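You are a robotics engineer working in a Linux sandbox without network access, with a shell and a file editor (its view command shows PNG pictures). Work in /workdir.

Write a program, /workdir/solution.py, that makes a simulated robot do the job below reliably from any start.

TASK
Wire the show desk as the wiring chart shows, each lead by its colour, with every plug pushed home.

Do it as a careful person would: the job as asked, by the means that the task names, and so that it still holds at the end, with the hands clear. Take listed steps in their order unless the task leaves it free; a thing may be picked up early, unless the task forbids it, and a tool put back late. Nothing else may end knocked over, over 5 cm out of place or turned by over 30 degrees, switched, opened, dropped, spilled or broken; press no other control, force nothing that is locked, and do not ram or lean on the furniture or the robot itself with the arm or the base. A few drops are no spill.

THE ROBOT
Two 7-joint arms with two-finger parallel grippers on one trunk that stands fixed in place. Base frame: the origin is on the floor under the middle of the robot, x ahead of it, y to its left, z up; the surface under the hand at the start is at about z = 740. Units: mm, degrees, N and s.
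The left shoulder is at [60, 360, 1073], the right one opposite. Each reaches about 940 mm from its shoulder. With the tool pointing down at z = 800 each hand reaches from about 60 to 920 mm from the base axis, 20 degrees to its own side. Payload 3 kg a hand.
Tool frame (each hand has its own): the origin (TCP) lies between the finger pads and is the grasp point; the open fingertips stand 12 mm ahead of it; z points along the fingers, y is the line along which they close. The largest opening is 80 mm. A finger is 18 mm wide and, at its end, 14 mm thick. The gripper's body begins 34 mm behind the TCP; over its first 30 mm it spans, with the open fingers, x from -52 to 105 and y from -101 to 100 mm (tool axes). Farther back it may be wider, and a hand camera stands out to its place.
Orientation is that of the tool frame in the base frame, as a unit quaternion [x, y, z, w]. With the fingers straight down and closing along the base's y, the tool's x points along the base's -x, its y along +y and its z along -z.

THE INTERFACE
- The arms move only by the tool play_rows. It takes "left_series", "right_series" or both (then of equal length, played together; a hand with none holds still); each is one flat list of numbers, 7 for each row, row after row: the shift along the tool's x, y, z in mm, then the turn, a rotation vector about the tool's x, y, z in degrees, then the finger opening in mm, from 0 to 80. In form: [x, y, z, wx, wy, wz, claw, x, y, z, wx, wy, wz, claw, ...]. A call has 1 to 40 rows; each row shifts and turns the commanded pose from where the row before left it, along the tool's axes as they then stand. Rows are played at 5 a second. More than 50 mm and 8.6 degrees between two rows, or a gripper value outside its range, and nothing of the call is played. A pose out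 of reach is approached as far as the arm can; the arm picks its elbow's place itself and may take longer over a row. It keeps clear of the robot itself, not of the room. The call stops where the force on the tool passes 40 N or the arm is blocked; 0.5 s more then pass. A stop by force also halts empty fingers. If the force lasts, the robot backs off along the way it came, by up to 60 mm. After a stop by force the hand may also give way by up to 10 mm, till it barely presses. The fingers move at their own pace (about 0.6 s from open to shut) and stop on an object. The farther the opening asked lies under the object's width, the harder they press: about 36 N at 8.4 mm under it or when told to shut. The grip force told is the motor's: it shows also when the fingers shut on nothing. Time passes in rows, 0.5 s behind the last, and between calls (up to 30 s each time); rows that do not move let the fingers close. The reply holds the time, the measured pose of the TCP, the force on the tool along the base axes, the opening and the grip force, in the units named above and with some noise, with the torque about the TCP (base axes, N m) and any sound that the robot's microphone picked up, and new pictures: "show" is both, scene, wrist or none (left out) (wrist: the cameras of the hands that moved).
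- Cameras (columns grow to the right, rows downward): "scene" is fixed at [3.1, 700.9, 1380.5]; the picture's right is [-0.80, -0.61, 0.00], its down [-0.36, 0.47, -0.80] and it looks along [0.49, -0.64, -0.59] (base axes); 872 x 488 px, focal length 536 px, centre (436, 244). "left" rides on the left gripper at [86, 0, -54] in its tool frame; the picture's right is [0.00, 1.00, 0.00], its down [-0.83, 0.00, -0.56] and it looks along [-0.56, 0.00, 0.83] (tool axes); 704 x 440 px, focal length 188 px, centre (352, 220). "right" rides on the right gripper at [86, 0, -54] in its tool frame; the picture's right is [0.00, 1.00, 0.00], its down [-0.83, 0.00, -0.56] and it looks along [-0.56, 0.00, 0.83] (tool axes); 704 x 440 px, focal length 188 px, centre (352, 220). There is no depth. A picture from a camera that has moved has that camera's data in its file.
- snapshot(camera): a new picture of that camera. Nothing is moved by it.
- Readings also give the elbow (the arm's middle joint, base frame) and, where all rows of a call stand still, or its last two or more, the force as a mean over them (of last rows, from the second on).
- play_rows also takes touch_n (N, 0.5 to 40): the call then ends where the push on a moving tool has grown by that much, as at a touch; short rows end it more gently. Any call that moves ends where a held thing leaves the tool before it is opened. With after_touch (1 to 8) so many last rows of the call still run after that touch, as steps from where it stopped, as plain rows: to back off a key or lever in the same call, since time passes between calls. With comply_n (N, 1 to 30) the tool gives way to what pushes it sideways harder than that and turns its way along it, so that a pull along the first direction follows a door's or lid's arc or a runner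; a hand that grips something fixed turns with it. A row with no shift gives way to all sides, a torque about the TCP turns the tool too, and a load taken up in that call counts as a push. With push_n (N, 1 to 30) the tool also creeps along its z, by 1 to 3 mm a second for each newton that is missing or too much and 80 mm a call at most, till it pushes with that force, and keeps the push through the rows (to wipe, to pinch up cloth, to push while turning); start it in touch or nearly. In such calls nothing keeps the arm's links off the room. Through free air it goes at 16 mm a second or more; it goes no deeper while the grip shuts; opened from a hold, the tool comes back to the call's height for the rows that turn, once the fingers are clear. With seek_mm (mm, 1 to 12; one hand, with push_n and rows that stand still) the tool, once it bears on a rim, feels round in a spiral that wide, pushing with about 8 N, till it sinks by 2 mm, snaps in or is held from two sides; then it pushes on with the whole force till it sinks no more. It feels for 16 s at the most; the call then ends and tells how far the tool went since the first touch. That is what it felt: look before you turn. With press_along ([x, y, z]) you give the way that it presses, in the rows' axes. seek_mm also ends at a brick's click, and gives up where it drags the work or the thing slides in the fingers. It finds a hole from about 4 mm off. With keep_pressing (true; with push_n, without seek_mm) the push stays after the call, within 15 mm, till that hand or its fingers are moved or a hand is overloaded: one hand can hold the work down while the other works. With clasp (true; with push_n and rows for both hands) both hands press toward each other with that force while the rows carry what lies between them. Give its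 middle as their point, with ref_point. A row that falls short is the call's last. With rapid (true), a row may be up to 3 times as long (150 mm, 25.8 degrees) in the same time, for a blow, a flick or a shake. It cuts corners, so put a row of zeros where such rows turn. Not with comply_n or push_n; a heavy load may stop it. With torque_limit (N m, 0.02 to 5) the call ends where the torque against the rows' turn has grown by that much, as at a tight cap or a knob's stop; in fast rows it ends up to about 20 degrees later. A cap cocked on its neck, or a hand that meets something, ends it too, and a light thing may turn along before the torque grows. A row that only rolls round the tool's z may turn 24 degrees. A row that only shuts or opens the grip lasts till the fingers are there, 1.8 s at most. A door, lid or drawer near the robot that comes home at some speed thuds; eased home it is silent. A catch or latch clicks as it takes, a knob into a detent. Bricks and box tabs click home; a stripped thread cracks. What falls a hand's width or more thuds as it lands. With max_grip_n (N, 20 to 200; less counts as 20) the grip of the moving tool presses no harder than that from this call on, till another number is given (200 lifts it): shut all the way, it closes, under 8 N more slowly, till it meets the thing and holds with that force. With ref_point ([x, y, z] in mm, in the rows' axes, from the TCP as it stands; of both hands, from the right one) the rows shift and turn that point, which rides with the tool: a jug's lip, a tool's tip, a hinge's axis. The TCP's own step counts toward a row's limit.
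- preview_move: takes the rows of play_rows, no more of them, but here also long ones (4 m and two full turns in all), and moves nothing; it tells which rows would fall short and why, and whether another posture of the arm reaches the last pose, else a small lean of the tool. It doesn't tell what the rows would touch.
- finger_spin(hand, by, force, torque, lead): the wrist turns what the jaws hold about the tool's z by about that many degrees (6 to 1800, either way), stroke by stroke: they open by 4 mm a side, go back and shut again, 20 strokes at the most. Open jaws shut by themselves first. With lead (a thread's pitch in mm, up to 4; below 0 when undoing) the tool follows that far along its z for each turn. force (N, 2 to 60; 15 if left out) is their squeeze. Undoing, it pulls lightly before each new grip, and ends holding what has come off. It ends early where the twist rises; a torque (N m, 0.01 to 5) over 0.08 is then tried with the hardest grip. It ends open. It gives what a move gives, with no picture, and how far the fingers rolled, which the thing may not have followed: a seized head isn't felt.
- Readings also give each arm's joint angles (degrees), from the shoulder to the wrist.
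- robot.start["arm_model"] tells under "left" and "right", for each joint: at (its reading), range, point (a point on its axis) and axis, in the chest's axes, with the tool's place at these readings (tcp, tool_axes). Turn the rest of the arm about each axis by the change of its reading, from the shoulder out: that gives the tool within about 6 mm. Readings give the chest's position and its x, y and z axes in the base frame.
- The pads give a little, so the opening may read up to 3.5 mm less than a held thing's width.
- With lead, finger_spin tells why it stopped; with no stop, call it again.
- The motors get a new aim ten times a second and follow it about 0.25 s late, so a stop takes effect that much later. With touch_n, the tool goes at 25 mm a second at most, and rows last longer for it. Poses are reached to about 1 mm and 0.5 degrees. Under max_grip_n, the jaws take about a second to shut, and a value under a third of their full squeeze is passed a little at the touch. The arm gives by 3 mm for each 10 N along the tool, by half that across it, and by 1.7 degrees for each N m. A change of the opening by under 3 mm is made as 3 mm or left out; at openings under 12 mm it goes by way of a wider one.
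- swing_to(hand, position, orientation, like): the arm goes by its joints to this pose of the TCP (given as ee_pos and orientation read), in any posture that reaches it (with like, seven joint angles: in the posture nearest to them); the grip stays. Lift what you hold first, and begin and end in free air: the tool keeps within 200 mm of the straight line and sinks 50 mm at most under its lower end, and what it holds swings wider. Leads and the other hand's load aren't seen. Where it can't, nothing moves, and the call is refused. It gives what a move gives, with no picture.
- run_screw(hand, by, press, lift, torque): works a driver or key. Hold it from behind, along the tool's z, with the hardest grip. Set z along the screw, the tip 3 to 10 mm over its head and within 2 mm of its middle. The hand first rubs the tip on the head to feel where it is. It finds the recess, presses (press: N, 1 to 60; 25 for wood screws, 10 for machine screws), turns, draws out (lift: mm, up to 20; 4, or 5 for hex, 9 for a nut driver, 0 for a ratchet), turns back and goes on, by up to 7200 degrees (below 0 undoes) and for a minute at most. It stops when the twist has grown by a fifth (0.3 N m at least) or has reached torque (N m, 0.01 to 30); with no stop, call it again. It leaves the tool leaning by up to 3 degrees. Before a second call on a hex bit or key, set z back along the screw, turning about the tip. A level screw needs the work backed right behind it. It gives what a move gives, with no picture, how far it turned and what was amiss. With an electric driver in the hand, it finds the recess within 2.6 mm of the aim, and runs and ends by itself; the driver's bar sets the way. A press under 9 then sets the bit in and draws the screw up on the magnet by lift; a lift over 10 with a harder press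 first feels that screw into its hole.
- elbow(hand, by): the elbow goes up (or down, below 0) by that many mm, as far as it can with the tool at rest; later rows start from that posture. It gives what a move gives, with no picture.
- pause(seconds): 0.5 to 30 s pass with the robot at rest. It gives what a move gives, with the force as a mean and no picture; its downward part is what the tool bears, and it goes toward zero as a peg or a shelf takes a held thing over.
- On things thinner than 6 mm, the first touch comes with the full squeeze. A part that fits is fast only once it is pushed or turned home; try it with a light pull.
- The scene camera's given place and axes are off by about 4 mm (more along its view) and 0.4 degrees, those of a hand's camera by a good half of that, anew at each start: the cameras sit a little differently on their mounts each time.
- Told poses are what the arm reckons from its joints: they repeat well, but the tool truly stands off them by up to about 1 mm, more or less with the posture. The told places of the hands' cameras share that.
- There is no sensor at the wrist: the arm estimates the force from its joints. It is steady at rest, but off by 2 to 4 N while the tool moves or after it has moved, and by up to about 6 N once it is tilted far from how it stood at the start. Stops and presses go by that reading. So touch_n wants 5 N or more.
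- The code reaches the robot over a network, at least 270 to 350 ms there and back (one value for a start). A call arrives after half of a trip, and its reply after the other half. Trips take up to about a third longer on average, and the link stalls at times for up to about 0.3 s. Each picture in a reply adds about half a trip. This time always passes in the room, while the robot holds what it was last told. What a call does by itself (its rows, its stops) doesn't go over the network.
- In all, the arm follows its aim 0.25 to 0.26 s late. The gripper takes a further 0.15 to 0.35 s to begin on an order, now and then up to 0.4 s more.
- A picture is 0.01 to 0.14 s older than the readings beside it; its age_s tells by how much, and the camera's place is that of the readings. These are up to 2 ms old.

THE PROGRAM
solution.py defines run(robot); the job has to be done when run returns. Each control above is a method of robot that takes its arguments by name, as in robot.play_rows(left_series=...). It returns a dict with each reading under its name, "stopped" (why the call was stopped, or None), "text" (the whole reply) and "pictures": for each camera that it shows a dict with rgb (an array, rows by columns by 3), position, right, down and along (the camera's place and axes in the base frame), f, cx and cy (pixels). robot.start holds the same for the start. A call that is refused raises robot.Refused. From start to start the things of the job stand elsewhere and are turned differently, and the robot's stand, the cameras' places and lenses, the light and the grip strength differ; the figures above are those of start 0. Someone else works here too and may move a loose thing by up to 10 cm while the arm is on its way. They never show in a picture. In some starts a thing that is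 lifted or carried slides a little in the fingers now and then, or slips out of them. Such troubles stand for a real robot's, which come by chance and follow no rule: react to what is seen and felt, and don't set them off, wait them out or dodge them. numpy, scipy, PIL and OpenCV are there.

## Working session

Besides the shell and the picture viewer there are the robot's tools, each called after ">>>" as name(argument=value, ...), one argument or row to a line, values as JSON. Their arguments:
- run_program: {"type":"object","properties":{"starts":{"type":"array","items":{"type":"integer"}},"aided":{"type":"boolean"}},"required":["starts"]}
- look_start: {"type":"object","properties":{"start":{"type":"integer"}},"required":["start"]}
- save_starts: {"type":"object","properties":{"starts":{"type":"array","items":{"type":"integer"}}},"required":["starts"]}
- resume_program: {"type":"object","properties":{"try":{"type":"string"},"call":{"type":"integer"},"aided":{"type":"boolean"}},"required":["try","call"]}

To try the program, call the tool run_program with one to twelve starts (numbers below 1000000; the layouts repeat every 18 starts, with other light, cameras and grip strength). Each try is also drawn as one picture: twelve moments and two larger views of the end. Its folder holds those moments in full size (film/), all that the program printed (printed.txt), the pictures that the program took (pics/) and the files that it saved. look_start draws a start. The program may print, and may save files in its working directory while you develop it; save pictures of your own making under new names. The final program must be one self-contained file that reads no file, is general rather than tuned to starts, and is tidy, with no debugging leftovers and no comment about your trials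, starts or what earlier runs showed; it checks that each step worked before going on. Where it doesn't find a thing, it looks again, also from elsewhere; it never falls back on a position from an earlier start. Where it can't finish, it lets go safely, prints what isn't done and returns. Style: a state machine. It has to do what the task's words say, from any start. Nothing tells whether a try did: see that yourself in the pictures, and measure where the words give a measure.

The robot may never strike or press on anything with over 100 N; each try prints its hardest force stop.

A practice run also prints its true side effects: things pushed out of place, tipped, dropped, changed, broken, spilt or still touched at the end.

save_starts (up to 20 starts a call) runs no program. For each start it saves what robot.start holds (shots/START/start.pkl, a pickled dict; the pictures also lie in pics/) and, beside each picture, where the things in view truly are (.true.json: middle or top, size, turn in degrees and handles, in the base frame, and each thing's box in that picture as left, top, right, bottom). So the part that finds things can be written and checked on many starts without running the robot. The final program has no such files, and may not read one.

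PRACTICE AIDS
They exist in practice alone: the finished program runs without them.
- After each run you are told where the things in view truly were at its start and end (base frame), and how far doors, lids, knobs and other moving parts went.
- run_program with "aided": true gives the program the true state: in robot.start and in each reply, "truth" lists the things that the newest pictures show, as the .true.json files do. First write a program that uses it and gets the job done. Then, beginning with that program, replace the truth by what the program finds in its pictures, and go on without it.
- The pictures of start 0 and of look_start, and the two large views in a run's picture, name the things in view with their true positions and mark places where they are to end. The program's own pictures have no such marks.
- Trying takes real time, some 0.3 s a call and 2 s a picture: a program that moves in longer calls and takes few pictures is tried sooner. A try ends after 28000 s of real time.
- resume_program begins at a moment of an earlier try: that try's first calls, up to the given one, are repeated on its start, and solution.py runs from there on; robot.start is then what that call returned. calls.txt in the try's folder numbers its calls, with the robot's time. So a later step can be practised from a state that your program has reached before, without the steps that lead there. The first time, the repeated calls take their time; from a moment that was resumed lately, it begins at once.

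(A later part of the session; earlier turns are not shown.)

```bash
cd /workdir && cat src/p_job.py | head -420
```

```text
# ---------------------------------------------------------------------------------- the job

MAX_TRIES = 14                      # for each plug


class Job:
    """The state machine: each state is a method that returns the next one, or None at the end."""

    def __init__(self, robot):
        self.robot = robot
        self.arms = [Arm(robot, name) for name in ('left', 'right')]
        self.arm = None             # the arm that is out over the desk
        self.chart = None
        self.ends = []
        self.cords = {}             # what each arm's last survey showed
        self.fresh = set()          # the arms whose survey is newer than the last handling
        self.searches = 0           # surveys in a row that missed a plug
        self.planner = None
        self.end = self.grasp = None
        self.held = None            # the pose of the held plug in the tool's frame
        self.pushes = 0

    def run(self):
        state = self.find_desk
        while state:
            try:
                state = state()
            except self.robot.Refused as refusal:
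                print(f'A move was refused: {refusal}')
                state = {self.finish: None, self.give_up: self.finish}.get(state, self.give_up)
        if not self.ends:
            print('Not done: no lead is plugged in.')
        for end in self.ends:
            if not end.home:
                print(f'Not done: the {end.colour} plug is not home in the {end.name}.')

    def use(self, arm):
        """Makes room for this arm."""
        if arm is not self.arm:
            self.arms[self.arms.index(arm) - 1].park()
            self.arm = arm
        return arm

    # ------------------------------------------------------------------ the desk and its chart

    def find_desk(self):
        row = find_row([arm.view() for arm in self.arms])
        for x in (420.0, 560.0):
            row = row or find_row([arm.look(tool_at(x, 220.0 * arm.side, 340.0)) for arm in self.arms])
        if row is None:
            print('The devices were not found.')
            return None
        for arm in self.arms:
            arm.shift_frame(row)
        return self.find_chart

    def find_chart(self):
        for x, y, z, tilt in ((-90, 20, 340, 42), (-130, 60, 310, 40), (-130, -20, 380, 30), (-70, -40, 300, 45)):
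            self.chart = read_chart(self.use(self.arms[y < 0]).look(tool_at(x, y, z, tilt=tilt)))
            if self.chart:
                return self.find_sockets
        print('The chart could not be read.')
        return self.finish

    def find_sockets(self):
        left, right = self.arms
        views = {left: [], right: []}
        for shift in (0, 25, -25):
            found = {}
            for arm in (left, right):
                self.use(arm).swing(tool_at(-110, 0, 210, tilt=10))
                for y, yaw in ((20, 0), (110, 28), (130, -28), (245, -12), (340, 6), (310, 24)):
                    x, aside, _ = -105 * heading(yaw * arm.side)
                    spot = tool_at(x, arm.side * y + aside + shift, 105, arm.side * yaw, 22)
                    views[arm].append(arm.look(spot))
                arm.move(tool_at(-100, arm.pose.p[1], SURVEY_Z))
                found[arm] = measure_sockets(views[arm])
            if all(found.values()) and self.assign_sockets({arm: found[arm][2] for arm in found}):
                for arm, (mount, origin, _) in found.items():
                    arm.mount = mount
                    arm.shift_frame(origin)
                return self.survey
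        print('The sockets were not found.')
        return self.finish

    def assign_sockets(self, found):
        """Makes the ends from the sockets that each arm saw; False unless they are all there."""
        left, right = self.arms
        ys = [*found[left], *(y for y in found[right] if y < found[left][-1] - 15)]
        if len(ys) != MIXER_PORTS + DEVICE_PORTS:
            return False
        first = int(np.argmin([np.ptp(np.diff(ys[k:k + MIXER_PORTS])) for k in range(DEVICE_PORTS + 1)]))
        mixer, devices = ys[first:first + MIXER_PORTS], ys[:first] + ys[first + MIXER_PORTS:]
        if np.ptp(np.diff(mixer)) > 8:
            return False
        for colour, (on_mixer, on_device) in self.chart.items():
            arm = left if on_device < first else right
            pair = []
            for name, y in (('mixer', mixer[on_mixer]), ('device', devices[on_device])):
                own = min(found[arm], key=lambda other: abs(other - y))
                pair.append(End(colour, name, arm, own if abs(own - y) < 8 else y))
            pair[0].partner, pair[1].partner = pair[1], pair[0]
            self.ends += pair
        return True

    # ------------------------------------------------------------------ looking and choosing

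    def survey(self):
        """Looks over this arm's half of the desk: which plugs are home, and where the rest lie."""
        arm = self.arm
        dx, dy = ((0, 0), (-30, 60), (-15, -60))[self.searches % 3]
        spots = [tool_at(x + dx, (y + dy) * arm.side, SURVEY_Z, tilt=-18) for x, y in ((-45, 70), (-150, 215), (-45, 360))]
        if arm.off_by(spots[0])[0] > arm.off_by(spots[-1])[0]:
            spots.reverse()
        arm.rise(CARRY_Z + 15)
        views = [arm.look(spot) for spot in spots]
        area = Area(arm.side)
        self.cords[arm] = Cords(views, area)
        ends = [end for end in self.ends if end.arm is arm]
        for end in ends:
            self.check_socket(views, end)
        for colour in COLOURS:
            empty = sorted((end for end in ends if end.colour == colour and not end.plug), key=lambda end: end.y)
            plugs = [plug for plug in find_plugs(views, colour, area) if not self.is_shadow(plug)] if empty else []
            plugs = sorted(plugs[:len(empty)], key=lambda plug: plug.pose.p[1])
            if 0 < len(plugs) < len(empty):
                empty = [min(empty, key=lambda end: abs(end.y - plugs[0].pose.p[1]))]
            for end, plug in zip(empty, plugs):
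                end.plug = plug
        self.cords[arm].drop_shadows([end.plug for end in self.ends if end.plug and end.colour == 'black'])
        if self.searches < 2 and any(not end.plug and end.tries < MAX_TRIES for end in ends):
            self.searches += 1
            return self.survey
        for end in ends:
            if not end.plug and end.partner.plug:
                end.plug = self.cords[arm].far_end(end.partner.plug)
        self.searches = 0
        self.fresh.add(arm)
        return self.choose

    def is_shadow(self, plug):
        """Whether what looks like a black plug lies where a coloured one leaves no room for it."""
        return plug.colour == 'black' and plug.pose.p[2] < 12 and any(
            over_plug(end.plug, plug.pose.p) < 5
            for end in self.ends if end.plug and end.colour != 'black' and not end.in_socket)

    @staticmethod
    def check_socket(views, end):
        """Notes whether this end's socket has its plug in it, and whether that is home."""
        end.plug = None
        if end.tries:
            plug = fit_plug(views, end.colour, end.seat, IN_SOCKET)
            clear = plug.match > 0.7
            if body_share(views, plug) > 0.5 and (clear or end.home):
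                end.plug = plug if clear else Plug(end.colour, end.seat)
        end.home = end.home and end.plug is not None and not (end.plug.match and end.has_shifted())

    def choose(self):
        todo = [end for end in self.ends if not end.home and end.tries < MAX_TRIES]
        stale = [arm for arm in self.arms if arm not in (self.cords if todo else self.fresh)]
        if stale:
            self.use(stale[0])
            return self.survey
        if not todo:
            return self.finish
        self.planner = Planner(self.ends, [end for end in todo if end.plug], self.cords)
        for end in self.planner.ranking(self.arm):
            if end.arm not in self.fresh:
                self.use(end.arm)
                return self.survey
            grasp = self.planner.grasps[end]
            if grasp is None or end.missed:
                grasp = plan_tug(end, self.cords[end.arm], self.planner.solids(end)) or grasp
            if grasp:
                self.use(end.arm)
                self.end, self.grasp = end, grasp
                end.tries += 1
                self.fresh.clear()
                return self.tug if grasp.on_cord else self.pick
        for end in todo:
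            end.tries += MAX_TRIES // 3
        self.fresh.clear()
        self.use(todo[0].arm)
        return self.survey

    # ------------------------------------------------------------------ handling

    def hover(self, **options):
        arm, tool = self.arm, self.grasp.tool
        x, y, z = tool.p
        return (arm.swing(tool_at(np.clip(x, -150, -60), y, TRAVEL_Z, facing(tool), -8)) and
                arm.move(tool.at_height(max(HOVER_Z, z + 30)), grip=self.grasp.gap, step=30.0, rest=2, **options))

    def close(self):
        """Feels down to the grasp and shuts the fingers; False if something was in their way."""
        arm, tool = self.arm, self.grasp.tool
        arm.feel(arm.corrected(tool))
        if arm.pose.p[2] > tool.p[2] + 3.0:
            return False
        return arm.move(grip=0, rest=2)

    def tug(self):
        arm, end, path = self.arm, self.end, self.grasp.path
        end.missed, end.tugged = False, np.vstack([end.tugged, self.grasp.tool.p])
        if self.hover() and self.close() and 1.0 < arm.gap < 4 * CORD_RADIUS:
            arm.feel(arm.aim.shifted([0, 0, 7.0]), *path, path[-1].shifted([0, 0, -5.0]))
        return self.let_go

    def pick(self):
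        arm, end, plug = self.arm, self.end, self.end.plug
        if not self.hover(look=True):
            return self.survey
        seen = fit_plug([arm.view()], plug.colour, plug.pose, UNDER_HAND)
        end.doubted = not end.doubted and (seen.match < 0.5 or np.linalg.norm(seen.pose.p - plug.pose.p) > 3.5)
        if end.doubted:
            return self.survey
        shut = self.close()
        upright, on_edge = (shut and abs(arm.gap + 1.1 - size) < 1.2 for size in (plug.kind.width, plug.kind.height))
        end.missed = not (upright or on_edge)
        if end.missed:
            return self.let_go
        ahead = (plug.pose.p - arm.pose.p) @ heading(plug.pose.yaw)
        fingers = level(*arm.pose.p[:2], plug.pose.p[2], facing(arm.pose))
        self.held = arm.pose.inverse() @ fingers.nudged([ahead, 0, 0, 0, -plug.pose.pitch, 0])
        self.pushes = 0
        if upright and end.in_socket:
            return self.square_up
        arm.move(*self.grasp.path, step=8.0)
        return self.lift if upright else self.tip_over

    def tip_over(self):
        """Sets a plug that lies on its edge down in the open, and pushes it over with a fingertip."""
        arm, end = self.arm, self.end
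        self.lay_down()
        end.tip_way = -end.tip_way
        arm.move(grip=end.plug.kind.height + 16, rest=2)
        stroke = ((6, 6.0), (15, 7.5), (27, 10.0))
        arm.move(*(arm.aim.shifted([0, end.tip_way * y, z]) for y, z in stroke), step=3.0, touch_n=9.0)
        return self.let_go

    def holding(self):
        return self.arm.gap > KINDS[self.end.colour].height - 4

    def see_held(self):
        """Updates where the plug sits in the fingers; False unless it could go in like that."""
        arm, colour = self.arm, self.end.colour
        view = arm.view()
        pads = [arm.pose.out(box([-PAD - 1, PAD + 1], side * np.array([0, FINGER]) + side * arm.gap / 2, [-11, 13]))
                for side in (-1, 1)]
        view.open = ~view.stencil(*pads) if colour == 'black' else np.ones_like(view.open)
        plug = fit_plug([view], colour, arm.pose @ self.held, IN_HAND, 8.0)
        clear = plug.match > 0.6
        if clear:
            self.held = arm.pose.inverse() @ plug.pose
        home = self.tool_for(0.0)
        return self.holding() and (clear or not self.pushes) and -5 < -home.pitch < 24 and hand_room(home, arm.gap) > 1

    def tool_for(self, standoff):
        """The tool's pose that holds the plug square before its socket, this far from home."""
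        return self.end.seat.shifted([-standoff, 0, 0]) @ self.held.inverse()

    def standoff(self):
        return self.end.seat.p[0] - (self.arm.pose @ self.held).p[0]

    def lift(self):
        arm = self.arm
        arm.move(arm.aim.shifted(-8 * heading(facing(arm.aim))).at_height(CARRY_Z), step=15.0)
        return self.carry if self.holding() else self.let_go

    def carry(self):
        """Takes the plug to before its socket and looks at it there, with the bare table behind it."""
        arm, end, there = self.arm, self.end, True
        if self.planner.under_a_cord(end):
            # Close along the panels that cord slides off behind, where it would else be drawn taut.
            there = arm.feel(*(tool_at(-55, y, CARRY_Z + 5, tilt=TILT) for y in (arm.aim.p[1], end.y)), force=13.0)
        there = there and arm.move(tool_at(-110, end.y, CARRY_Z + 5, tilt=-25), step=20.0, look=True)
        return self.line_up if there and self.see_held() and self.pushes < 3 else self.lay_down

    def line_up(self):
        arm, tip = self.arm, KINDS[self.end.colour].tip
        before = self.tool_for(tip + 6)
        if not (arm.move(before.at_height(CARRY_Z), step=20.0) and arm.feel(before, force=12.0) and self.holding()):
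            return self.lay_down
        arm.move(arm.corrected(self.tool_for(tip + 3)), rest=1)
        return self.push

    def square_up(self):
        """Sets a plug straight that is partly in its socket."""
        self.arm.feel(self.arm.corrected(self.tool_for(max(self.standoff(), 0.0) + 0.3)), force=15.0)
        return self.push

    def push(self):
        arm, end, tip = self.arm, self.end, KINDS[self.end.colour].tip
        self.pushes += 1
        end.pushed_to = None
        arm.play([[0.0] * 7] * 10, arm.aim, push_n=30, seek_mm=2 + 2 * self.pushes, press_along=arm.pose.R[0].tolist())
        snapped = 'snap' in arm.reply['text']
        if not snapped and self.holding() and self.standoff() < tip - 3:
            arm.feel(arm.aim.shifted([self.standoff() + 7, 0, 0]), force=35.0)
            snapped = 'snap' in arm.reply['text']
        end.home = self.standoff() < (4.0 if snapped else 1.0)
        arm.give_way()
        if end.home or not self.holding():
            return self.let_go
        arm.move(arm.aim.shifted([self.standoff() - tip - 6, 0, 0]), step=8.0)
        return self.lift

    def lay_down(self):
        arm = self.arm
        if self.holding():
            tool = self.planner.free_spot(self.end, arm.pose.p) @ self.held.inverse()
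            arm.rise(CARRY_Z)
            arm.move(tool.at_height(CARRY_Z), step=20.0)
            arm.feel(tool.shifted([0, 0, 1.5]))
        return self.let_go

    def let_go(self):
        arm = self.arm
        if arm.grip == 0:
            arm.move(grip=max(arm.gap + 6, CORD_GAP), rest=2)
        arm.rise(CARRY_Z + 15)
        return self.survey

    def give_up(self):
        if self.arm and self.arm.grip == 0:
            self.lay_down()
            self.let_go()
        return self.finish

    def finish(self):
        for arm in self.arms:
            arm.park()
        return None


def run(robot):
    Job(robot).run()
```

```bash
cd /workdir && cat src/f_grasp.py src/g_order.py
```

```text
# ---------------------------------------------------------------------------------- grasps

PAD, FINGER, FINGERTIP = 9.0, 14.0, 12.0    # a finger's half width, its thickness, its end past the TCP
TILT, GRIP_BACK = 8.0, 3.0                  # the usual grasp: the TCP lies this far behind a body's middle
ON_THE_TABLE, OVER_A_CORD = 1.2, 5.4        # heights of the fingertips
CORD_GAP = 12.0                             # the opening for a cord

HAND_POINTS = np.vstack([
    box([-21, 21], np.linspace(-102, 102, 35), [-34]),
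    box([-26, 26], np.linspace(-102, 102, 35), [-50, -90]),
    box([-52], [-30, 0, 30], [-47, -80]),
    box([70, 105], [-16, 16], [-35, -50]),
])


@dataclass
class Grasp:
    tool: Pose
    gap: float
    cost: float = 0.0
    path: tuple = ()                # the tool's poses as it draws what it holds along the table
    on_cord: bool = False


def reach_down(point, yaw, tilt=TILT, tips=ON_THE_TABLE):
    """The tool over this point, with its fingertips at the height tips."""
    c, s, _ = heading(tilt)
    return tool_at(point[0], point[1], tips + FINGERTIP * c + PAD * abs(s), yaw, tilt)


def usual_grasp(plug):
    return reach_down(plug.pose.out([-GRIP_BACK, 0, 0]), plug.pose.yaw)


def hand_room(tool, gap):
    """The least distance of the hand from the devices and from what stands on them or out of them."""
    fingers = tool.out(box([-PAD, PAD], np.array([-1, 1]) * (gap / 2 + FINGER), [-8, FINGERTIP]))
    x, _, z = tool.out(HAND_POINTS).T
    steps = ((-BODY - BOOT, SOCKET_HEIGHT + 5), (0.0, DEVICE_HEIGHT + 3), (42.0, DEVICE_HEIGHT + 100))
    return min(-fingers[:, 0].max(), *(np.maximum(front - x, z - top).min() for front, top in steps))


def finger_room(tool, gap, points, thickness=FINGER):
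    """How far these points stay from the fingers and the space between them, all the way down."""
    x, y, z = level(*tool.out([0, 0, FINGERTIP]), facing(tool)).into(points).T
    z = z + PAD * abs(tool.R[2, 0])
    slant = np.clip(z, 0, None) * np.tan(np.radians(tool.pitch))
    room = outside(x, y, np.minimum(slant, 0) - PAD, np.maximum(slant, 0) + PAD,
                   gap / 2 + thickness + np.clip(z - 22, 0, 17))
    return room[z > -CORD_RADIUS - 0.5].min(initial=np.inf)


def within(points, place, distance):
    """Those of the points that lie this near to the place, seen from above."""
    return points[np.hypot(*(points - place)[:, :2].T) < distance]


def over_plug(plug, points):
    """How far each point lies outside the plug's body and tip, seen from above."""
    x, y, _ = plug.pose.into(points).T
    return np.minimum(outside(x, y, -BODY / 2, BODY / 2, plug.kind.width / 2),
                      outside(x, y, 0, BODY / 2 + plug.kind.tip, 3.5))


def hindrance(plug, points, blur=2.0):
    """How likely things at these points are to bar the fingers from this plug, from 0 to 1."""
    x, y, _ = plug.pose.into(points).T
    beside = expit(-outside(x, y, -BODY / 2, 7, plug.kind.width / 2 + 20) / blur)
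    over = expit(-(over_plug(plug, points) + 1) / blur)
    return np.maximum(over, beside * np.where(points[:, 2] > 8, 1.0, 0.3)).max(initial=0.0)


def plan_grasp(arm, plug, cords=NOTHING, solids=NOTHING):
    """The best way to take this plug and nothing else, clear of the cords and solids; or None."""
    kind = plug.kind
    cords, solids = within(cords, plug.pose.p, 70), within(solids, plug.pose.p, 70)
    above = cords[cords[:, 2] > plug.pose.p[2] - 2]
    free_from = plug.pose.into(above[over_plug(plug, above) < -1])[:, 0].min(initial=np.inf)
    if free_from < BODY / 2:
        return None
    retreat = max(BODY / 2 + kind.tip + 3 - free_from, 0)       # a tip is drawn out from under a cord
    shallow = 0.4 if kind.round else 0.3
    choices = ([(skew, abs(skew) / 60) for skew in range(-30, 31, 6)],
               [(TILT, 0.0), (12.0, 0.05), (16.0, 0.12), (0.0, 0.15), (-20.0, 0.6)],
               [(GRIP_BACK, 0.0), (7.0, 0.1), (0.0, 0.1)],
               # the fingertips may stay above a cord that lies flat, or press down one that hangs
               [((ON_THE_TABLE, FINGER), 0.0), ((OVER_A_CORD, FINGER), shallow), ((OVER_A_CORD, 2.0), shallow + 0.2)],
               [(9.0, 0.0), (5.5, 0.08), (3.5, 0.25)])
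    options = sorted((sum(cost for _, cost in option), *(value for value, _ in option))
                     for option in itertools.product(*choices))
    for cost, skew, tilt, back, (tips, thickness), slack in options:
        if cost > 0.8:
            break
        c, s, _ = heading(abs(skew))
        gap = (kind.width + 2 * PAD * s) / c + slack
        tips = max(tips, plug.pose.p[2] - kind.height / 2)
        tool = reach_down(plug.pose.out([-back, 0, 0]), plug.pose.yaw + skew, tilt, tips)
        path = (tool.shifted([0, 0, 4.0] - retreat * heading(plug.pose.yaw)),) if retreat else ()
        if (finger_room(tool, gap, cords, thickness) > 0.5 and finger_room(tool, gap, solids) > slack / 4
                and hand_room(tool, gap) > 4 and arm.reaches(tool)
                and all(finger_room(pose, kind.width, solids) > 0 for pose in path)):
            return Grasp(tool, gap, cost + retreat / 150, path)
    return None


def cord_holds(end, cords, solids):
    """The grasps in which the fingers could take this end's cord, each with the cord's length from there to the plug."""
    boot, half = BODY / 2 + BOOT, CORD_LENGTH / 2
    near = [end.pose.nudged([-boot - 2, 0, 0, 0, 0, 0]), *cords.trace(end.plug, half + 10)]
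    far = cords.trace(end.partner.plug, half - 10) if end.partner.plug else []
    spots = [(spot, boot + 5 * k) for k, spot in enumerate(near)]
    spots += [(spot, boot + CORD_LENGTH - 5 * k) for k, spot in enumerate(far, 1)]
    own = np.array([[*spot.p[:2], CORD_RADIUS, length] for spot, length in spots])
    others = np.vstack([points for colour, points in cords.points.items() if colour != end.colour])
    solids = np.vstack([solids, end.plug.top()])
    for spot, length in spots[::2]:
        close = within(np.vstack([others, own[np.abs(own[:, 3] - length) > 40, :3]]), spot.p, 60)
        flat, holds = close[close[:, 2] < 8], []
        for skew in (0, -18, 18, -36, 36):
            tool, gap = reach_down(spot.p, wrap(spot.yaw + skew, 180.0)), CORD_GAP + abs(skew) / 2.7
            if length < CORD_LENGTH - 80 and hand_room(tool, gap) > 5 and finger_room(tool, gap, solids) > 2:
                risk = (0.6 * (finger_room(tool, gap, close) < 0.5) + 0.7 * (finger_room(tool, gap, flat) < -0.5)
                        + 1.0 * (finger_room(tool, gap, close, 1.0) < 0))
                holds.append(Grasp(tool, gap, risk + abs(skew) / 200 + 0.5 * len(within(end.tugged, spot.p, 12))))
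        if holds:
            yield min(holds, key=lambda hold: hold.cost), length


def drawn_along(plug, spot, length, angle, distance):
    """How the hand and the plug move when the cord is drawn from a spot, at an angle to the line from the plug.

    Returns a pair of motions for each quarter of the way.  The plug trails like a cart, once the
    cord is taut.
    """
    link = (spot - plug.pose.p)[:2]
    span, way = np.linalg.norm(link), heading(bearing(link) + angle)
    motions = []
    for gone in np.linspace(0, distance, 5)[1:]:
        taut = max(gone - 0.8 * max(length - span, 0), 0)
        swing = angle - 2 * np.degrees(np.arctan(np.tan(np.radians(angle) / 2) * np.exp(-taut / span)))
        motions.append([level(*spot + along * way, swing) @ level(*-spot) for along in (gone, taut)])
    return motions


def plan_tug(end, cords, solids):
    """How to draw a plug that can't be gripped to a free place by its cord; or None."""
    arm, plug = end.arm, end.plug
    others = within(np.vstack([*cords.around(plug, 170).values(), solids]), plug.pose.p, 220)
    aloft = np.vstack([points[points[:, 2] > 12] for points in cords.points.values()])
    options = []
    for hold, length in cord_holds(end, cords, solids):
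        widest = 160 if length < 50 else 80         # close behind the plug, the cord is stiff enough to push
        for angle, distance in itertools.product(range(-widest, widest + 1, 20), (35, 55, 80, 110, 150)):
            motions = drawn_along(plug, hold.tool.p, length, angle, distance)
            hand, drawn = motions[-1][0].out(hold.tool.p), Plug(plug.colour, motions[-1][1] @ plug.pose)
            slack = CORD_LENGTH + 2 * (BODY / 2 + BOOT) - length - np.linalg.norm(hand - end.partner.pose.p)
            moved = np.linalg.norm(drawn.pose.p - plug.pose.p)
            if hand[0] > -280 and abs(hand[1]) < 440 and slack > 25 and moved > 20 and drawn.pose.p[0] < -60:
                cost = hold.cost + distance / 600 + length / 600 + (drawn.pose.yaw / 130) ** 2 + abs(angle) / 200
                cost += max(-hand[0] - 220, 0) / 200 + max(-drawn.pose.p[0] - 160, 0) / 100
                cost += 1.2 * hindrance(drawn, within(others, drawn.pose.p, 70), 5.0)
                options.append((cost + 0.5 * (hand_room(usual_grasp(drawn), 30) < 12), hold, motions))
    best = None
    for cost, hold, motions in sorted(options, key=lambda option: option[0]):
        if best and cost > best.cost:
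            break
        for tilt, about in itertools.product((TILT, -10.0, -25.0), (0, 180)):
            tool = reach_down(hold.tool.p, facing(hold.tool) + about, tilt)
            path = tuple((hand @ tool).shifted([0, 0, 7.0]) for hand, _ in motions)
            if all(arm.reaches(pose) and hand_room(pose, hold.gap) > 5 and finger_room(pose, CORD_GAP, solids) > 2
                   for pose in (tool, *path)):
                cost += 0.3 * any(finger_room(pose, 5.0, aloft) < 0 for pose in path)
                cost += 0.05 * sum((over_plug(Plug(plug.colour, motion @ plug.pose), others) < 0).any()
                                   for _, motion in motions)
                if best is None or cost < best.cost:
                    best = Grasp(tool, hold.gap, cost, path, on_cord=True)
                break
    return best

# ---------------------------------------------------------------------------------- the order

@dataclass(eq=False)
class End:
    """A socket that the chart wants filled, and the plug that is meant for it."""
    colour: str
    name: str
    arm: 'Arm'
    y: float
    plug: Plug = None               # as last seen
    partner: 'End' = None
    home: bool = False
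    pushed_to: Pose = None          # its plug's pose as first seen after the last push
    tries: int = 0
    doubted: bool = False           # the last close look didn't bear the survey out
    missed: bool = False            # the last grasp failed
    tip_way: int = 1                # to which side its plug is tipped next, if it lies on its edge
    tugged: np.ndarray = field(default_factory=NOTHING.copy)    # where its cord has been taken

    @property
    def seat(self):
        """The pose of a plug that is home."""
        return level(-BODY / 2, self.y, SOCKET_HEIGHT)

    @property
    def pose(self):
        return self.plug.pose if self.plug else self.seat

    @property
    def in_socket(self):
        return self.plug is not None and np.linalg.norm(self.plug.pose.p - self.seat.p) < 12

    def has_shifted(self):
        """Whether the plug stands out of its socket or askew, or has moved since it was pushed."""
        self.pushed_to = self.pushed_to or self.pose
        return any(pose.p[0] - self.pose.p[0] > depth or abs(pose.yaw - self.pose.yaw) > angle
                   for pose, depth, angle in ((self.seat, 1.6, 5.0), (self.pushed_to, 0.7, 2.8)))

    def dragged(self):
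        """The likely pose of this end's plug once its partner has gone home first."""
        side = np.sign(self.partner.y - self.y)
        forward, sideways, _ = self.partner.seat.p - self.partner.pose.p
        push = forward * np.clip(0.25 - side * sideways / 300, 0.03, 0.7)
        swing = np.clip(0.2 * side * sideways + 0.4 * max(forward - 70, 0), 0, 60)
        return level(*self.pose.p + [push, -0.6 * side * push, 0], self.pose.yaw - side * swing)


class Planner:
    """Weighs the orders in which the loose plugs could go in by how many get covered or dragged on the way."""

    def __init__(self, ends, loose, cords):
        self.ends, self.loose, self.cords = ends, loose, cords
        self.around = {end: cords[end.arm].around(end.plug) for end in loose}
        self.grasps = {end: plan_grasp(end.arm, end.plug, np.vstack(list(self.around[end].values())), self.solids(end))
                       if end.plug.match else None for end in loose}

    def solids(self, end):
        """The points of all plugs but this end's, with the first stretch of cord of those in sockets."""
        others = [other for other in self.ends if other.plug and other is not end]
        stub = box(-BODY / 2 - BOOT - np.arange(4, 21, 4), [-3, 3], [0])
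        return np.vstack([NOTHING, *(other.plug.top() for other in others),
                          *(other.pose.out(stub) for other in others if other.in_socket)])

    def bend(self, end, poses):
        """The y of a lead's bend once its ends are at these poses."""
        pair = (end, end.partner)
        points = self.cords[end.arm].points[end.colour]
        if all(poses[e].p[2] == SOCKET_HEIGHT or e.home for e in pair) or not len(points):
            return np.mean([poses[e].p[1] for e in pair])
        far = sum(np.linalg.norm(points - e.pose.p, axis=1) for e in pair)
        y = points[np.abs(far - min(far.max(), CORD_LENGTH + 30)).argmin(), 1]
        for e in pair:
            forward, sideways, _ = poses[e].p - e.pose.p
            y += 0.5 * sideways + 0.3 * forward * np.sign(e.y - e.partner.y)
        return y

    def risks(self, colour, seated):
        """How much this lead hinders each loose plug, once these of its ends have gone home."""
        pair = [end for end in self.ends if end.colour == colour]
        poses = {end: end.seat if end in seated else end.dragged() if seated and not end.home else end.pose
                 for end in pair}
        tops = {end: Plug(colour, poses[end]).top() for end in pair}
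        if seated:
            cord, blur = guess_cord(*poses.values(), self.bend(pair[0], poses))
        risks = []
        for end in self.loose:
            plug = Plug(end.colour, poses.get(end, end.pose))
            if seated:
                far = np.linalg.norm(cord - plug.pose.p, axis=1) > 70 if end in pair else slice(None)
                risk = hindrance(plug, cord[far], blur[far])
            else:
                risk = hindrance(plug, self.around[end][colour])
            risk = max(risk, hindrance(plug, np.vstack([tops[other] for other in pair if other is not end])))
            if end in pair and end not in seated:
                grasp = plan_grasp(end.arm, plug)
                risk += (grasp.cost if grasp else 1.0) + (plug.pose.p[0] - end.pose.p[0]) / 100
            risks.append(risk)
        return np.array(risks)

    def costs(self):
        """For each loose end, the cost of the best order that begins with it."""
        sets, bits = np.arange(1 << len(self.loose)), np.arange(len(self.loose))[:, None]
        done = sets >> bits & 1
        step = np.zeros(done.shape)
        for colour in COLOURS:
            own = [k for k, end in enumerate(self.loose) if end.colour == colour]
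            for state in itertools.product((0, 1), repeat=len(own)):
                seated = [self.loose[k] for k, flag in zip(own, state) if flag]
                step[:, (done[own].T == state).all(axis=1)] += self.risks(colour, seated)[:, None]
        step[:, 0] = [grasp.cost if grasp else 1.0 for grasp in self.grasps.values()]
        step = np.minimum(step, 1.0) * (1 + 0.05 * done.sum(axis=0))
        for k, other in enumerate(self.loose):
            # A lead with one end in is easily dragged by its neighbours, and a plug near the panels under them.
            half = done[self.loose.index(other.partner)] if other.partner in self.loose else other.partner.home
            harm = (0.6 * half + 0.15 * np.exp(min(other.pose.p[0] + 40, 0) / 30)) * (1 - done[k])
            step[[end.arm is other.arm and end.colour != other.colour for end in self.loose]] += harm
        to_go = np.zeros(len(sets))
        for _ in self.loose:
            total = np.where(done, np.inf, step + to_go[sets | 1 << bits])
            to_go = np.append(total.min(axis=0)[:-1], 0.0)
        return dict(zip(self.loose, total[:, 0]))

    def ranking(self, arm):
        """The loose ends, best first.  The arm that is at work goes on where it is all the same."""
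        costs = self.costs() if self.loose else {}
        return sorted(costs, key=lambda end: (not end.in_socket, costs[end] + 0.05 * (end.arm is not arm) + 0.1 * end.tries))

    def under_a_cord(self, end):
        """Whether a lead that is plugged in runs close behind this end's plug."""
        return any(len(within(self.around[end][other.colour], end.pose.out([-70, 0, 0]), 60))
                   for other in self.ends if other.home and other.colour != end.colour)

    def free_spot(self, end, place):
        """A pose on the table near this place where this end's plug can be laid down and gripped again."""
        cords = [points for colour, points in self.around[end].items() if colour != end.colour]
        points, z = np.vstack([self.solids(end), *cords]), end.plug.kind.height / 2

        def cost(spot):
            crowding = [hindrance(Plug(end.colour, spot.shifted([0, y, 0])), points) for y in (0, 0, -28, 28)]
            too_far = np.linalg.norm(spot.p - end.partner.pose.p) > 0.8 * CORD_LENGTH or abs(spot.p[1]) > 440
            return 0.5 * sum(crowding) + np.linalg.norm(spot.p - place) / 500 + 2 * too_far

        return min((level(x, place[1] + y, z) for x in range(-70, -171, -25) for y in range(-100, 101, 20)), key=cost)
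```

```bash
cd /workdir && cat src/d_plug.py src/e_cords.py
```

```text
# ---------------------------------------------------------------------------------- the plugs
# A plug's frame has its origin in the middle of the body, x toward the tip and z up.

ON_TABLE = np.array([6.0, 6.0, 2.0, 4.0, 3.0, 12.0])    # how far a fit may stray: shifts, turns
UNDER_HAND = np.array([4.0, 4.0, 0.3, 1.0, 1.0, 6.0])
IN_HAND = np.array([1.0, 0.4, 4.0, 1.0, 8.0, 1.5])
IN_SOCKET = np.array([6.0, 1.0, 1.0, 1.0, 2.0, 2.0])


def rod(radii_at):
    """The rims of a round solid along x, from pairs of x and radius."""
    angles = np.linspace(0, 2 * np.pi, 24, endpoint=False)
    return np.vstack([np.column_stack([np.full(24, x), r * np.cos(angles), r * np.sin(angles)])
                      for x, r in radii_at])


def body_points(kind):
    if kind.round:
        r, x = kind.width / 2, BODY / 2
        return rod([(-x, r - 0.5), (0.5 - x, r), (x - 0.5, r), (x, r - 0.5)])
    half, bevel = np.array([BODY, kind.width, kind.height]) / 2, 1.3
    return np.vstack([box([-1, 1], [-1, 1], [-1, 1]) * (half - bevel * (1 - axis)) for axis in np.eye(3)])


def tip_points(kind):
    if kind.round:
        return rod([(BODY / 2, 3.2), (BODY / 2 + kind.tip, 3.2)])
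    return box([BODY / 2, BODY / 2 + kind.tip], np.array([-1, 1]) * (kind.width / 2 - 2.5),
               np.array([-1, 1]) * (kind.height / 2 - 2.5))


BOOT_POINTS = rod([(-BODY / 2, 3.4), (-BODY / 2 - BOOT, 2.6)])


@dataclass(eq=False)
class Plug:
    colour: str
    pose: Pose
    match: float = 0.0              # the share of its outline that the pictures bear out

    @property
    def kind(self):
        return KINDS[self.colour]

    def top(self):
        """Points all over the top of the body, the boot and the tip."""
        kind, half = self.kind, BODY / 2
        across = np.linspace(-1, 1, 5)
        return self.pose.out(np.vstack([
            box(np.linspace(-half, half, 8), across * kind.width / 2, [kind.height / 2]),
            box(np.arange(-half - BOOT, half + kind.tip + 1, 3), across[::2] * 3.4, [3.4])]))


def outline_edges(view, colour, pose, span):
    """Points on the outline of a plug at this pose, and where the picture has an edge near each.

    Returns the points in the plug's frame, the outline's normals, the edges' pixels and their
    weights, or None where too little of the outline shows.
    """
    kind, paint = KINDS[colour], view.paint
    body = body_points(kind)
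    corners = view.project(pose.out(body)).astype(np.float32)
    hull = cv2.convexHull(corners, returnPoints=False)[:, 0]
    if not 15 < cv2.arcLength(corners[hull], True) < 900:
        return None
    points, normals = [], []
    for a, b in zip(hull, np.roll(hull, -1)):
        du, dv = corners[b] - corners[a]
        length = np.hypot(du, dv)
        count = max(int(round(length / 1.5)), int(length > 0.7))
        points += [body[a] + (body[b] - body[a]) * (k + 0.5) / count for k in range(count)]
        normals += [np.array([dv, -du]) / (length + 1e-9)] * count
    points, normals = np.array(points), np.array(normals)
    pixels = view.project(pose.out(points))
    covers = [view.outline(pose.out(BOOT_POINTS))]
    if colour == 'black':
        covers.append(view.outline(pose.out(tip_points(kind))))
    free = np.array([all(cv2.pointPolygonTest(cover, tuple(map(float, pixel)), True) < -1.5 for cover in covers)
                     for pixel in pixels + normals])
    hidden = ~view.open | paint.foreign(colour)
    free &= pixel_values(hidden, pixels + 1.5 * normals, 1.0) + pixel_values(hidden, pixels - normals, 1.0) < 0.2
    if free.sum() < 8:
        return None
    points, normals, pixels = points[free], normals[free], pixels[free]
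    steps = np.arange(-span - 1, span + 1.01, 0.25)
    profile = pixel_values(paint.strength(colour), pixels[:, None] + steps[:, None] * normals[:, None])
    drop, steps = profile[:, :-8] - profile[:, 8:], steps[4:-4]
    peak = (drop * (1 - 0.3 * (steps / span) ** 2)).argmax(axis=1)
    height = drop[np.arange(len(peak)), peak]
    near = np.clip(drop - 0.7 * height[:, None], 0, None) * (np.abs(steps - steps[peak][:, None]) < 1.6)
    edges = pixels + normals * ((near @ steps) / (near.sum(axis=1) + 1e-9))[:, None]
    return points, normals, edges, np.clip(height / 0.3, 0, 1) * (height > 0.1)


def fit_plug(views, colour, guess, freedom, reach=5.0):
    """Moves a plug from the guessed pose till its outline lies on the pictures' edges."""
    change, match = np.zeros(7), 0.0      # the pose's change, and the outline's swell in pixels
    freedom = np.append(freedom, 0.4)
    for span in (reach, reach, 3.0, 2.0, 2.0):
        found = [(view, outline_edges(view, colour, guess.nudged(change[:6]), span)) for view in views]
        found = [(view, *edges) for view, edges in found if edges]
        if not found:
            return Plug(colour, guess)
        weight = np.concatenate([edges[-1] for edges in found])

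        def misses(x):
            pose = guess.nudged(x[:6])
            return x[6] + np.concatenate([((view.project(pose.out(points)) - edges) * normals).sum(axis=1)
                                          for view, points, normals, edges, _ in found])

        change = least_squares(lambda x: np.concatenate([misses(x) * weight / 0.7, x / freedom]),
                               change, loss='soft_l1', xtol=1e-3, ftol=1e-3, max_nfev=8).x
        match = np.mean(weight * (np.abs(misses(change)) < 1.0))
    return Plug(colour, guess.nudged(change[:6]), match)


def body_share(views, plug):
    """How much of the plug's body shows its colour."""
    inside = box(np.linspace(-11, 11, 7), np.linspace(-1, 1, 3) * (plug.kind.width / 2 - 3), [0])
    return colour_share(views, plug.colour, plug.pose.out(inside), 0.5).mean()


def tail_share(views, plug):
    """How well the pictures show a cord of the plug's colour behind it and none ahead of it."""
    steps = np.arange(3.0, 28.0, 2.0)
    bends = np.arange(-4, 5)[:, None] * 2.0 * (np.clip(steps - BOOT, 0, None) / 18) ** 1.5
    line = np.stack(np.broadcast_arrays(BODY / 2 + steps, bends, -steps / 12), axis=-1)
    behind, ahead = (colour_share(views, plug.colour, plug.pose.out(line * [way, 1, 1]), 0.5).mean(axis=1).max()
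                     for way in (-1, 1))
    return behind - 0.5 * ahead


def plug_template(kind, yaw, cell):
    """Weights for a map seen from above that favour a body with a cord behind it and nothing around it."""
    steps = np.arange(-40.0, 41.0, cell)
    x, y, _ = level(0, 0, 0, yaw).into(box(steps, steps, [0])).T
    parts = ((1.0, outside(x, y, -12, 12, kind.width / 2 - 2)),
             (-0.6, outside(x, np.abs(y) - kind.width / 2 - 4, -12, 12, 0)),
             (0.5, outside(x, y, -37, -17, 0)), (-0.3, outside(x, y, 17, 21, 0)))
    parts = [(weight, np.clip(1 - distance / cell, 0, 1)) for weight, distance in parts]
    return sum(weight * part / part.sum() for weight, part in parts).reshape(len(steps), -1)


def find_plugs(views, colour, area):
    """The loose plugs of this colour in this area of the table, best first."""
    kind, yaws = KINDS[colour], np.arange(0, 360, 6)
    points = area.grid(kind.height / 2)
    share = colour_share(views, colour, points)
    scores = np.array([cv2.filter2D(share, -1, plug_template(kind, yaw, area.cell)) for yaw in yaws])
    score = scores.max(axis=0)
    peaks = np.argwhere((score > 0.65) & (score == ndimage.maximum_filter(score, int(18 / area.cell))))
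    plugs = []
    for row, col in sorted(peaks, key=lambda peak: -score[tuple(peak)])[:7]:
        plug = fit_plug(views, colour, level(*points[row, col], yaws[scores[:, row, col].argmax()]), ON_TABLE)
        reverse = Plug(colour, plug.pose.nudged([0, 0, 0, 0, 0, 180]), plug.match)
        plug = max(plug, reverse, key=lambda way: tail_share(views, way))
        if (plug.match > 0.55 and kind.height / 2 - 3 < plug.pose.p[2] < 24 and plug.pose.p[0] < -10
                and body_share(views, plug) > 0.6 and tail_share(views, plug) > 0.2):
            plugs.append(plug)
    plugs.sort(key=lambda plug: -plug.match)
    return [plug for k, plug in enumerate(plugs)
            if all(outside(*better.pose.into(plug.pose.p)[:2], -BODY, BODY, 0) > 8 for better in plugs[:k])]


# ---------------------------------------------------------------------------------- the cords

class Area:
    """The part of the table before the devices that one arm looks after, as a grid."""
    cell = 2.0

    def __init__(self, side):
        self.xs = np.arange(-330.0, -7.0, self.cell)
        self.ys = np.arange(-340.0, 340.0, self.cell) + 220.0 * side

    def grid(self, z):
        return np.stack(np.broadcast_arrays(self.xs[:, None], self.ys, z), axis=-1)

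    def cells(self, points):
        """The (column, row) places of these points in the grid."""
        return (points[..., [1, 0]] - [self.ys[0], self.xs[0]]) / self.cell

    def tally(self, points, values):
        """For each cell, the sum of the values of the points in it and next to it."""
        sums = np.zeros((len(self.xs), len(self.ys)))
        np.add.at(sums, tuple(np.round(self.cells(points)).astype(int).T[::-1]), values)
        return ndimage.convolve(sums, disc(3), mode='constant')


def without_specks(mask):
    parts, _ = ndimage.label(ndimage.binary_dilation(mask))
    return mask & (np.bincount(parts.ravel(), mask.ravel()) >= 18)[parts]


def lead_pixels(view, colour):
    """The pixels of this colour; for black, thin dark lines too."""
    mask = view.paint.masks[colour]
    if colour == 'black':
        light = view.paint.rgb.max(axis=2)
        mask = mask | view.open & (light < 0.62 * cv2.morphologyEx(light, cv2.MORPH_CLOSE, disc(9)))
    return mask


def colour_codes(view, points):
    """One bit for each colour that the view shows at a point, and the top bit where it can't see."""
    image = np.where(view.open, 0, 128).astype(np.uint8)
    for bit, colour in enumerate(COLOURS):
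        image |= cv2.dilate(lead_pixels(view, colour).astype(np.uint8), disc(3)) << bit
    pixels = view.project(points)
    return ndimage.map_coordinates(image, [pixels[..., 1], pixels[..., 0]], order=0, cval=128)


def best_depths(views, colour, points):
    """Those of the points at which the views agree best on this colour, along each line of sight."""
    pixels, shown = [view.project(points) for view in views], []
    for view, at in zip(views, pixels):
        soft = cv2.GaussianBlur(lead_pixels(view, colour).astype(np.float32), (0, 0), 1.3)
        shown.append(pixel_values(soft / np.maximum(cv2.dilate(soft, disc(7)), 0.3), at))
    score = np.maximum(shown, 0.3).mean(axis=0) - 0.015 * np.sqrt(points[:, 2])
    keep = score > np.where(points[:, 0] < -240, 0.3, 0.5)
    for view, at, seen in zip(views, pixels, shown):
        best = np.zeros(view.grey.shape, np.float32)
        index = tuple(np.clip(np.round(at[:, ::-1]).astype(int), 0, np.array(best.shape) - 1).T)
        np.maximum.at(best, index, score)
        keep &= (seen < 0.5) | (score > cv2.dilate(best, disc(3))[index] - 0.06)
    return points[keep]


class Cords:
    """Where each lead lies or hangs, as a map of its colour's cells and their heights."""

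    def __init__(self, views, area):
        self.area = area
        space = np.stack([area.grid(z) for z in np.arange(CORD_RADIUS, 90.0, 2.5)])
        space = space[space[..., 2] < SOCKET_HEIGHT + 6 - 0.55 * space[..., 0]]
        codes = [colour_codes(view, space) for view in views]
        possible = np.all(codes, axis=0)
        space, codes = space[possible], [code[possible] for code in codes]
        needed = np.where((space[:, 2] == CORD_RADIUS) & (space[:, 0] < -240), 1, 2)
        self.points, self.maps = {}, {}
        for bit, colour in enumerate(COLOURS):
            points = best_depths(views, colour, space[sum(code >> bit & 1 for code in codes) >= needed])
            count, total = (area.tally(points, values) for values in (1.0, points[:, 2]))
            height = total / np.maximum(count, 1)
            self.maps[colour] = without_specks(count > 0)
            self.points[colour] = area.grid(np.where(height < 4.5, CORD_RADIUS, height))[self.maps[colour]]

    def trace(self, plug, length):
        """Follows the cord from this plug's boot; returns poses 5 mm apart that face along it."""
        ridge = ndimage.gaussian_filter(self.maps[plug.colour].astype(np.float32), 1.0)
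        covered = np.any(list(self.maps.values()), axis=0)
        gain = np.maximum(np.minimum(ridge / 0.3, 1) + 0.5 * ridge, 0.5 * covered) - 0.5
        bends = np.arange(-32.0, 33.0, 8.0)
        paths = np.array([[[*plug.pose.out([-BODY / 2 - BOOT, 0, 0])[:2], plug.pose.yaw + 180]]])
        scores, best = np.zeros(1), (0.0, [])
        for _ in range(int(length / 5)):
            steps = (paths[:, -1:] + box([0], [0], bends)).reshape(-1, 3)
            steps += 5 * heading(steps[:, 2])
            totals = (scores[:, None] - (bends / 45) ** 2).ravel() + pixel_values(gain, self.area.cells(steps))
            order = np.argsort(-totals)
            _, distinct = np.unique(np.round(steps[order] / [2, 2, 16]), axis=0, return_index=True)
            keep = order[np.sort(distinct)[:80]]
            paths, scores = np.hstack([paths[keep // len(bends)], steps[keep, None]]), totals[keep]
            if scores[0] > best[0]:
                best = (scores[0], paths[0, 1:])
        return [level(x, y, 0, yaw) for x, y, yaw in best[1]]

    def far_end(self, plug):
        """A guess at the plug at the other end of this one's cord; None if little of the cord shows."""
        path = self.trace(plug, CORD_LENGTH + BOOT + BODY)
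        if len(path) < 20:
            return None
        return Plug(plug.colour, path[-1].nudged([-BODY / 2, 0, plug.kind.height / 2, 0, 0, 0]))

    def drop_shadows(self, plugs):
        """Shadows look black, too: puts the cord that runs from these plugs in place of the black points."""
        dark, cord = self.points['black'], [NOTHING]
        for path in filter(None, (self.trace(plug, CORD_LENGTH) for plug in plugs)):
            near = np.array([np.hypot(*(dark - step.p)[:, :2].T) < 3 for step in path])
            seen = np.flatnonzero(near.any(axis=1))
            if len(seen):
                heights = np.interp(range(len(path)), seen, [dark[near[k], 2].mean() for k in seen])
                cord += [step.out(box([0], [-2.5, 2.5], [z])) for step, z in zip(path, heights)]
        self.points['black'] = np.vstack(cord)

    def around(self, plug, tail=30.0):
        """For each colour, its points without this plug itself and the first stretch of its cord."""
        kind, half = plug.kind, BODY / 2
        own = self.points[plug.colour]
        x, y, _ = plug.pose.into(own).T
        margin = outside(x, y, -half - BOOT, half, kind.width / 2)
        keep = margin > 7
        for step in self.trace(plug, tail):
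            keep &= np.hypot(*(own - step.p)[:, :2].T) > 7
        # Its own cord doesn't show on the plug, but where it comes up to both sides it lies across it.
        sides = [own[keep & (margin < 14) & (x > -half - BOOT) & (way * y > 0)] for way in (-1, 1)]
        across = np.linspace(*(side.mean(axis=0) for side in sides), 20) if min(map(len, sides)) > 5 else NOTHING
        return {**self.points, plug.colour: np.vstack([own[keep], across * [1, 1, 0] + [0, 0, plug.pose.p[2] + 8]])}


def guess_cord(first, second, bend_y):
    """The likely run of a cord between two plug poses: a V with its bend at this y.

    Returns its points, and how unsure each is.
    """
    a, b = (pose.out([[-BODY / 2 - BOOT, 0, 0], [-BODY / 2 - BOOT - 10, 0, 0]]) for pose in (first, second))
    bends = box(min(a[1, 0], b[1, 0]) - np.arange(0.0, 220.0, 4.0), [bend_y], [0])
    lengths = np.linalg.norm(bends - a[1], axis=1) + np.linalg.norm(bends - b[1], axis=1)
    corners = np.vstack([a, bends[np.abs(lengths - CORD_LENGTH).argmin()], b[::-1]])
    run = np.append(0, np.cumsum(np.linalg.norm(np.diff(corners, axis=0), axis=1)))
    along = np.linspace(0, run[-1], 81)
    points = np.column_stack([np.interp(along, run, corners[:, k]) for k in range(3)])
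    sag = np.maximum(first.p[2] - 0.3 * along, second.p[2] - 0.3 * along[::-1])
    points[:, 2] = np.maximum(sag, CORD_RADIUS)
    return points, 2.0 + 0.06 * np.minimum(along, along[::-1])
```

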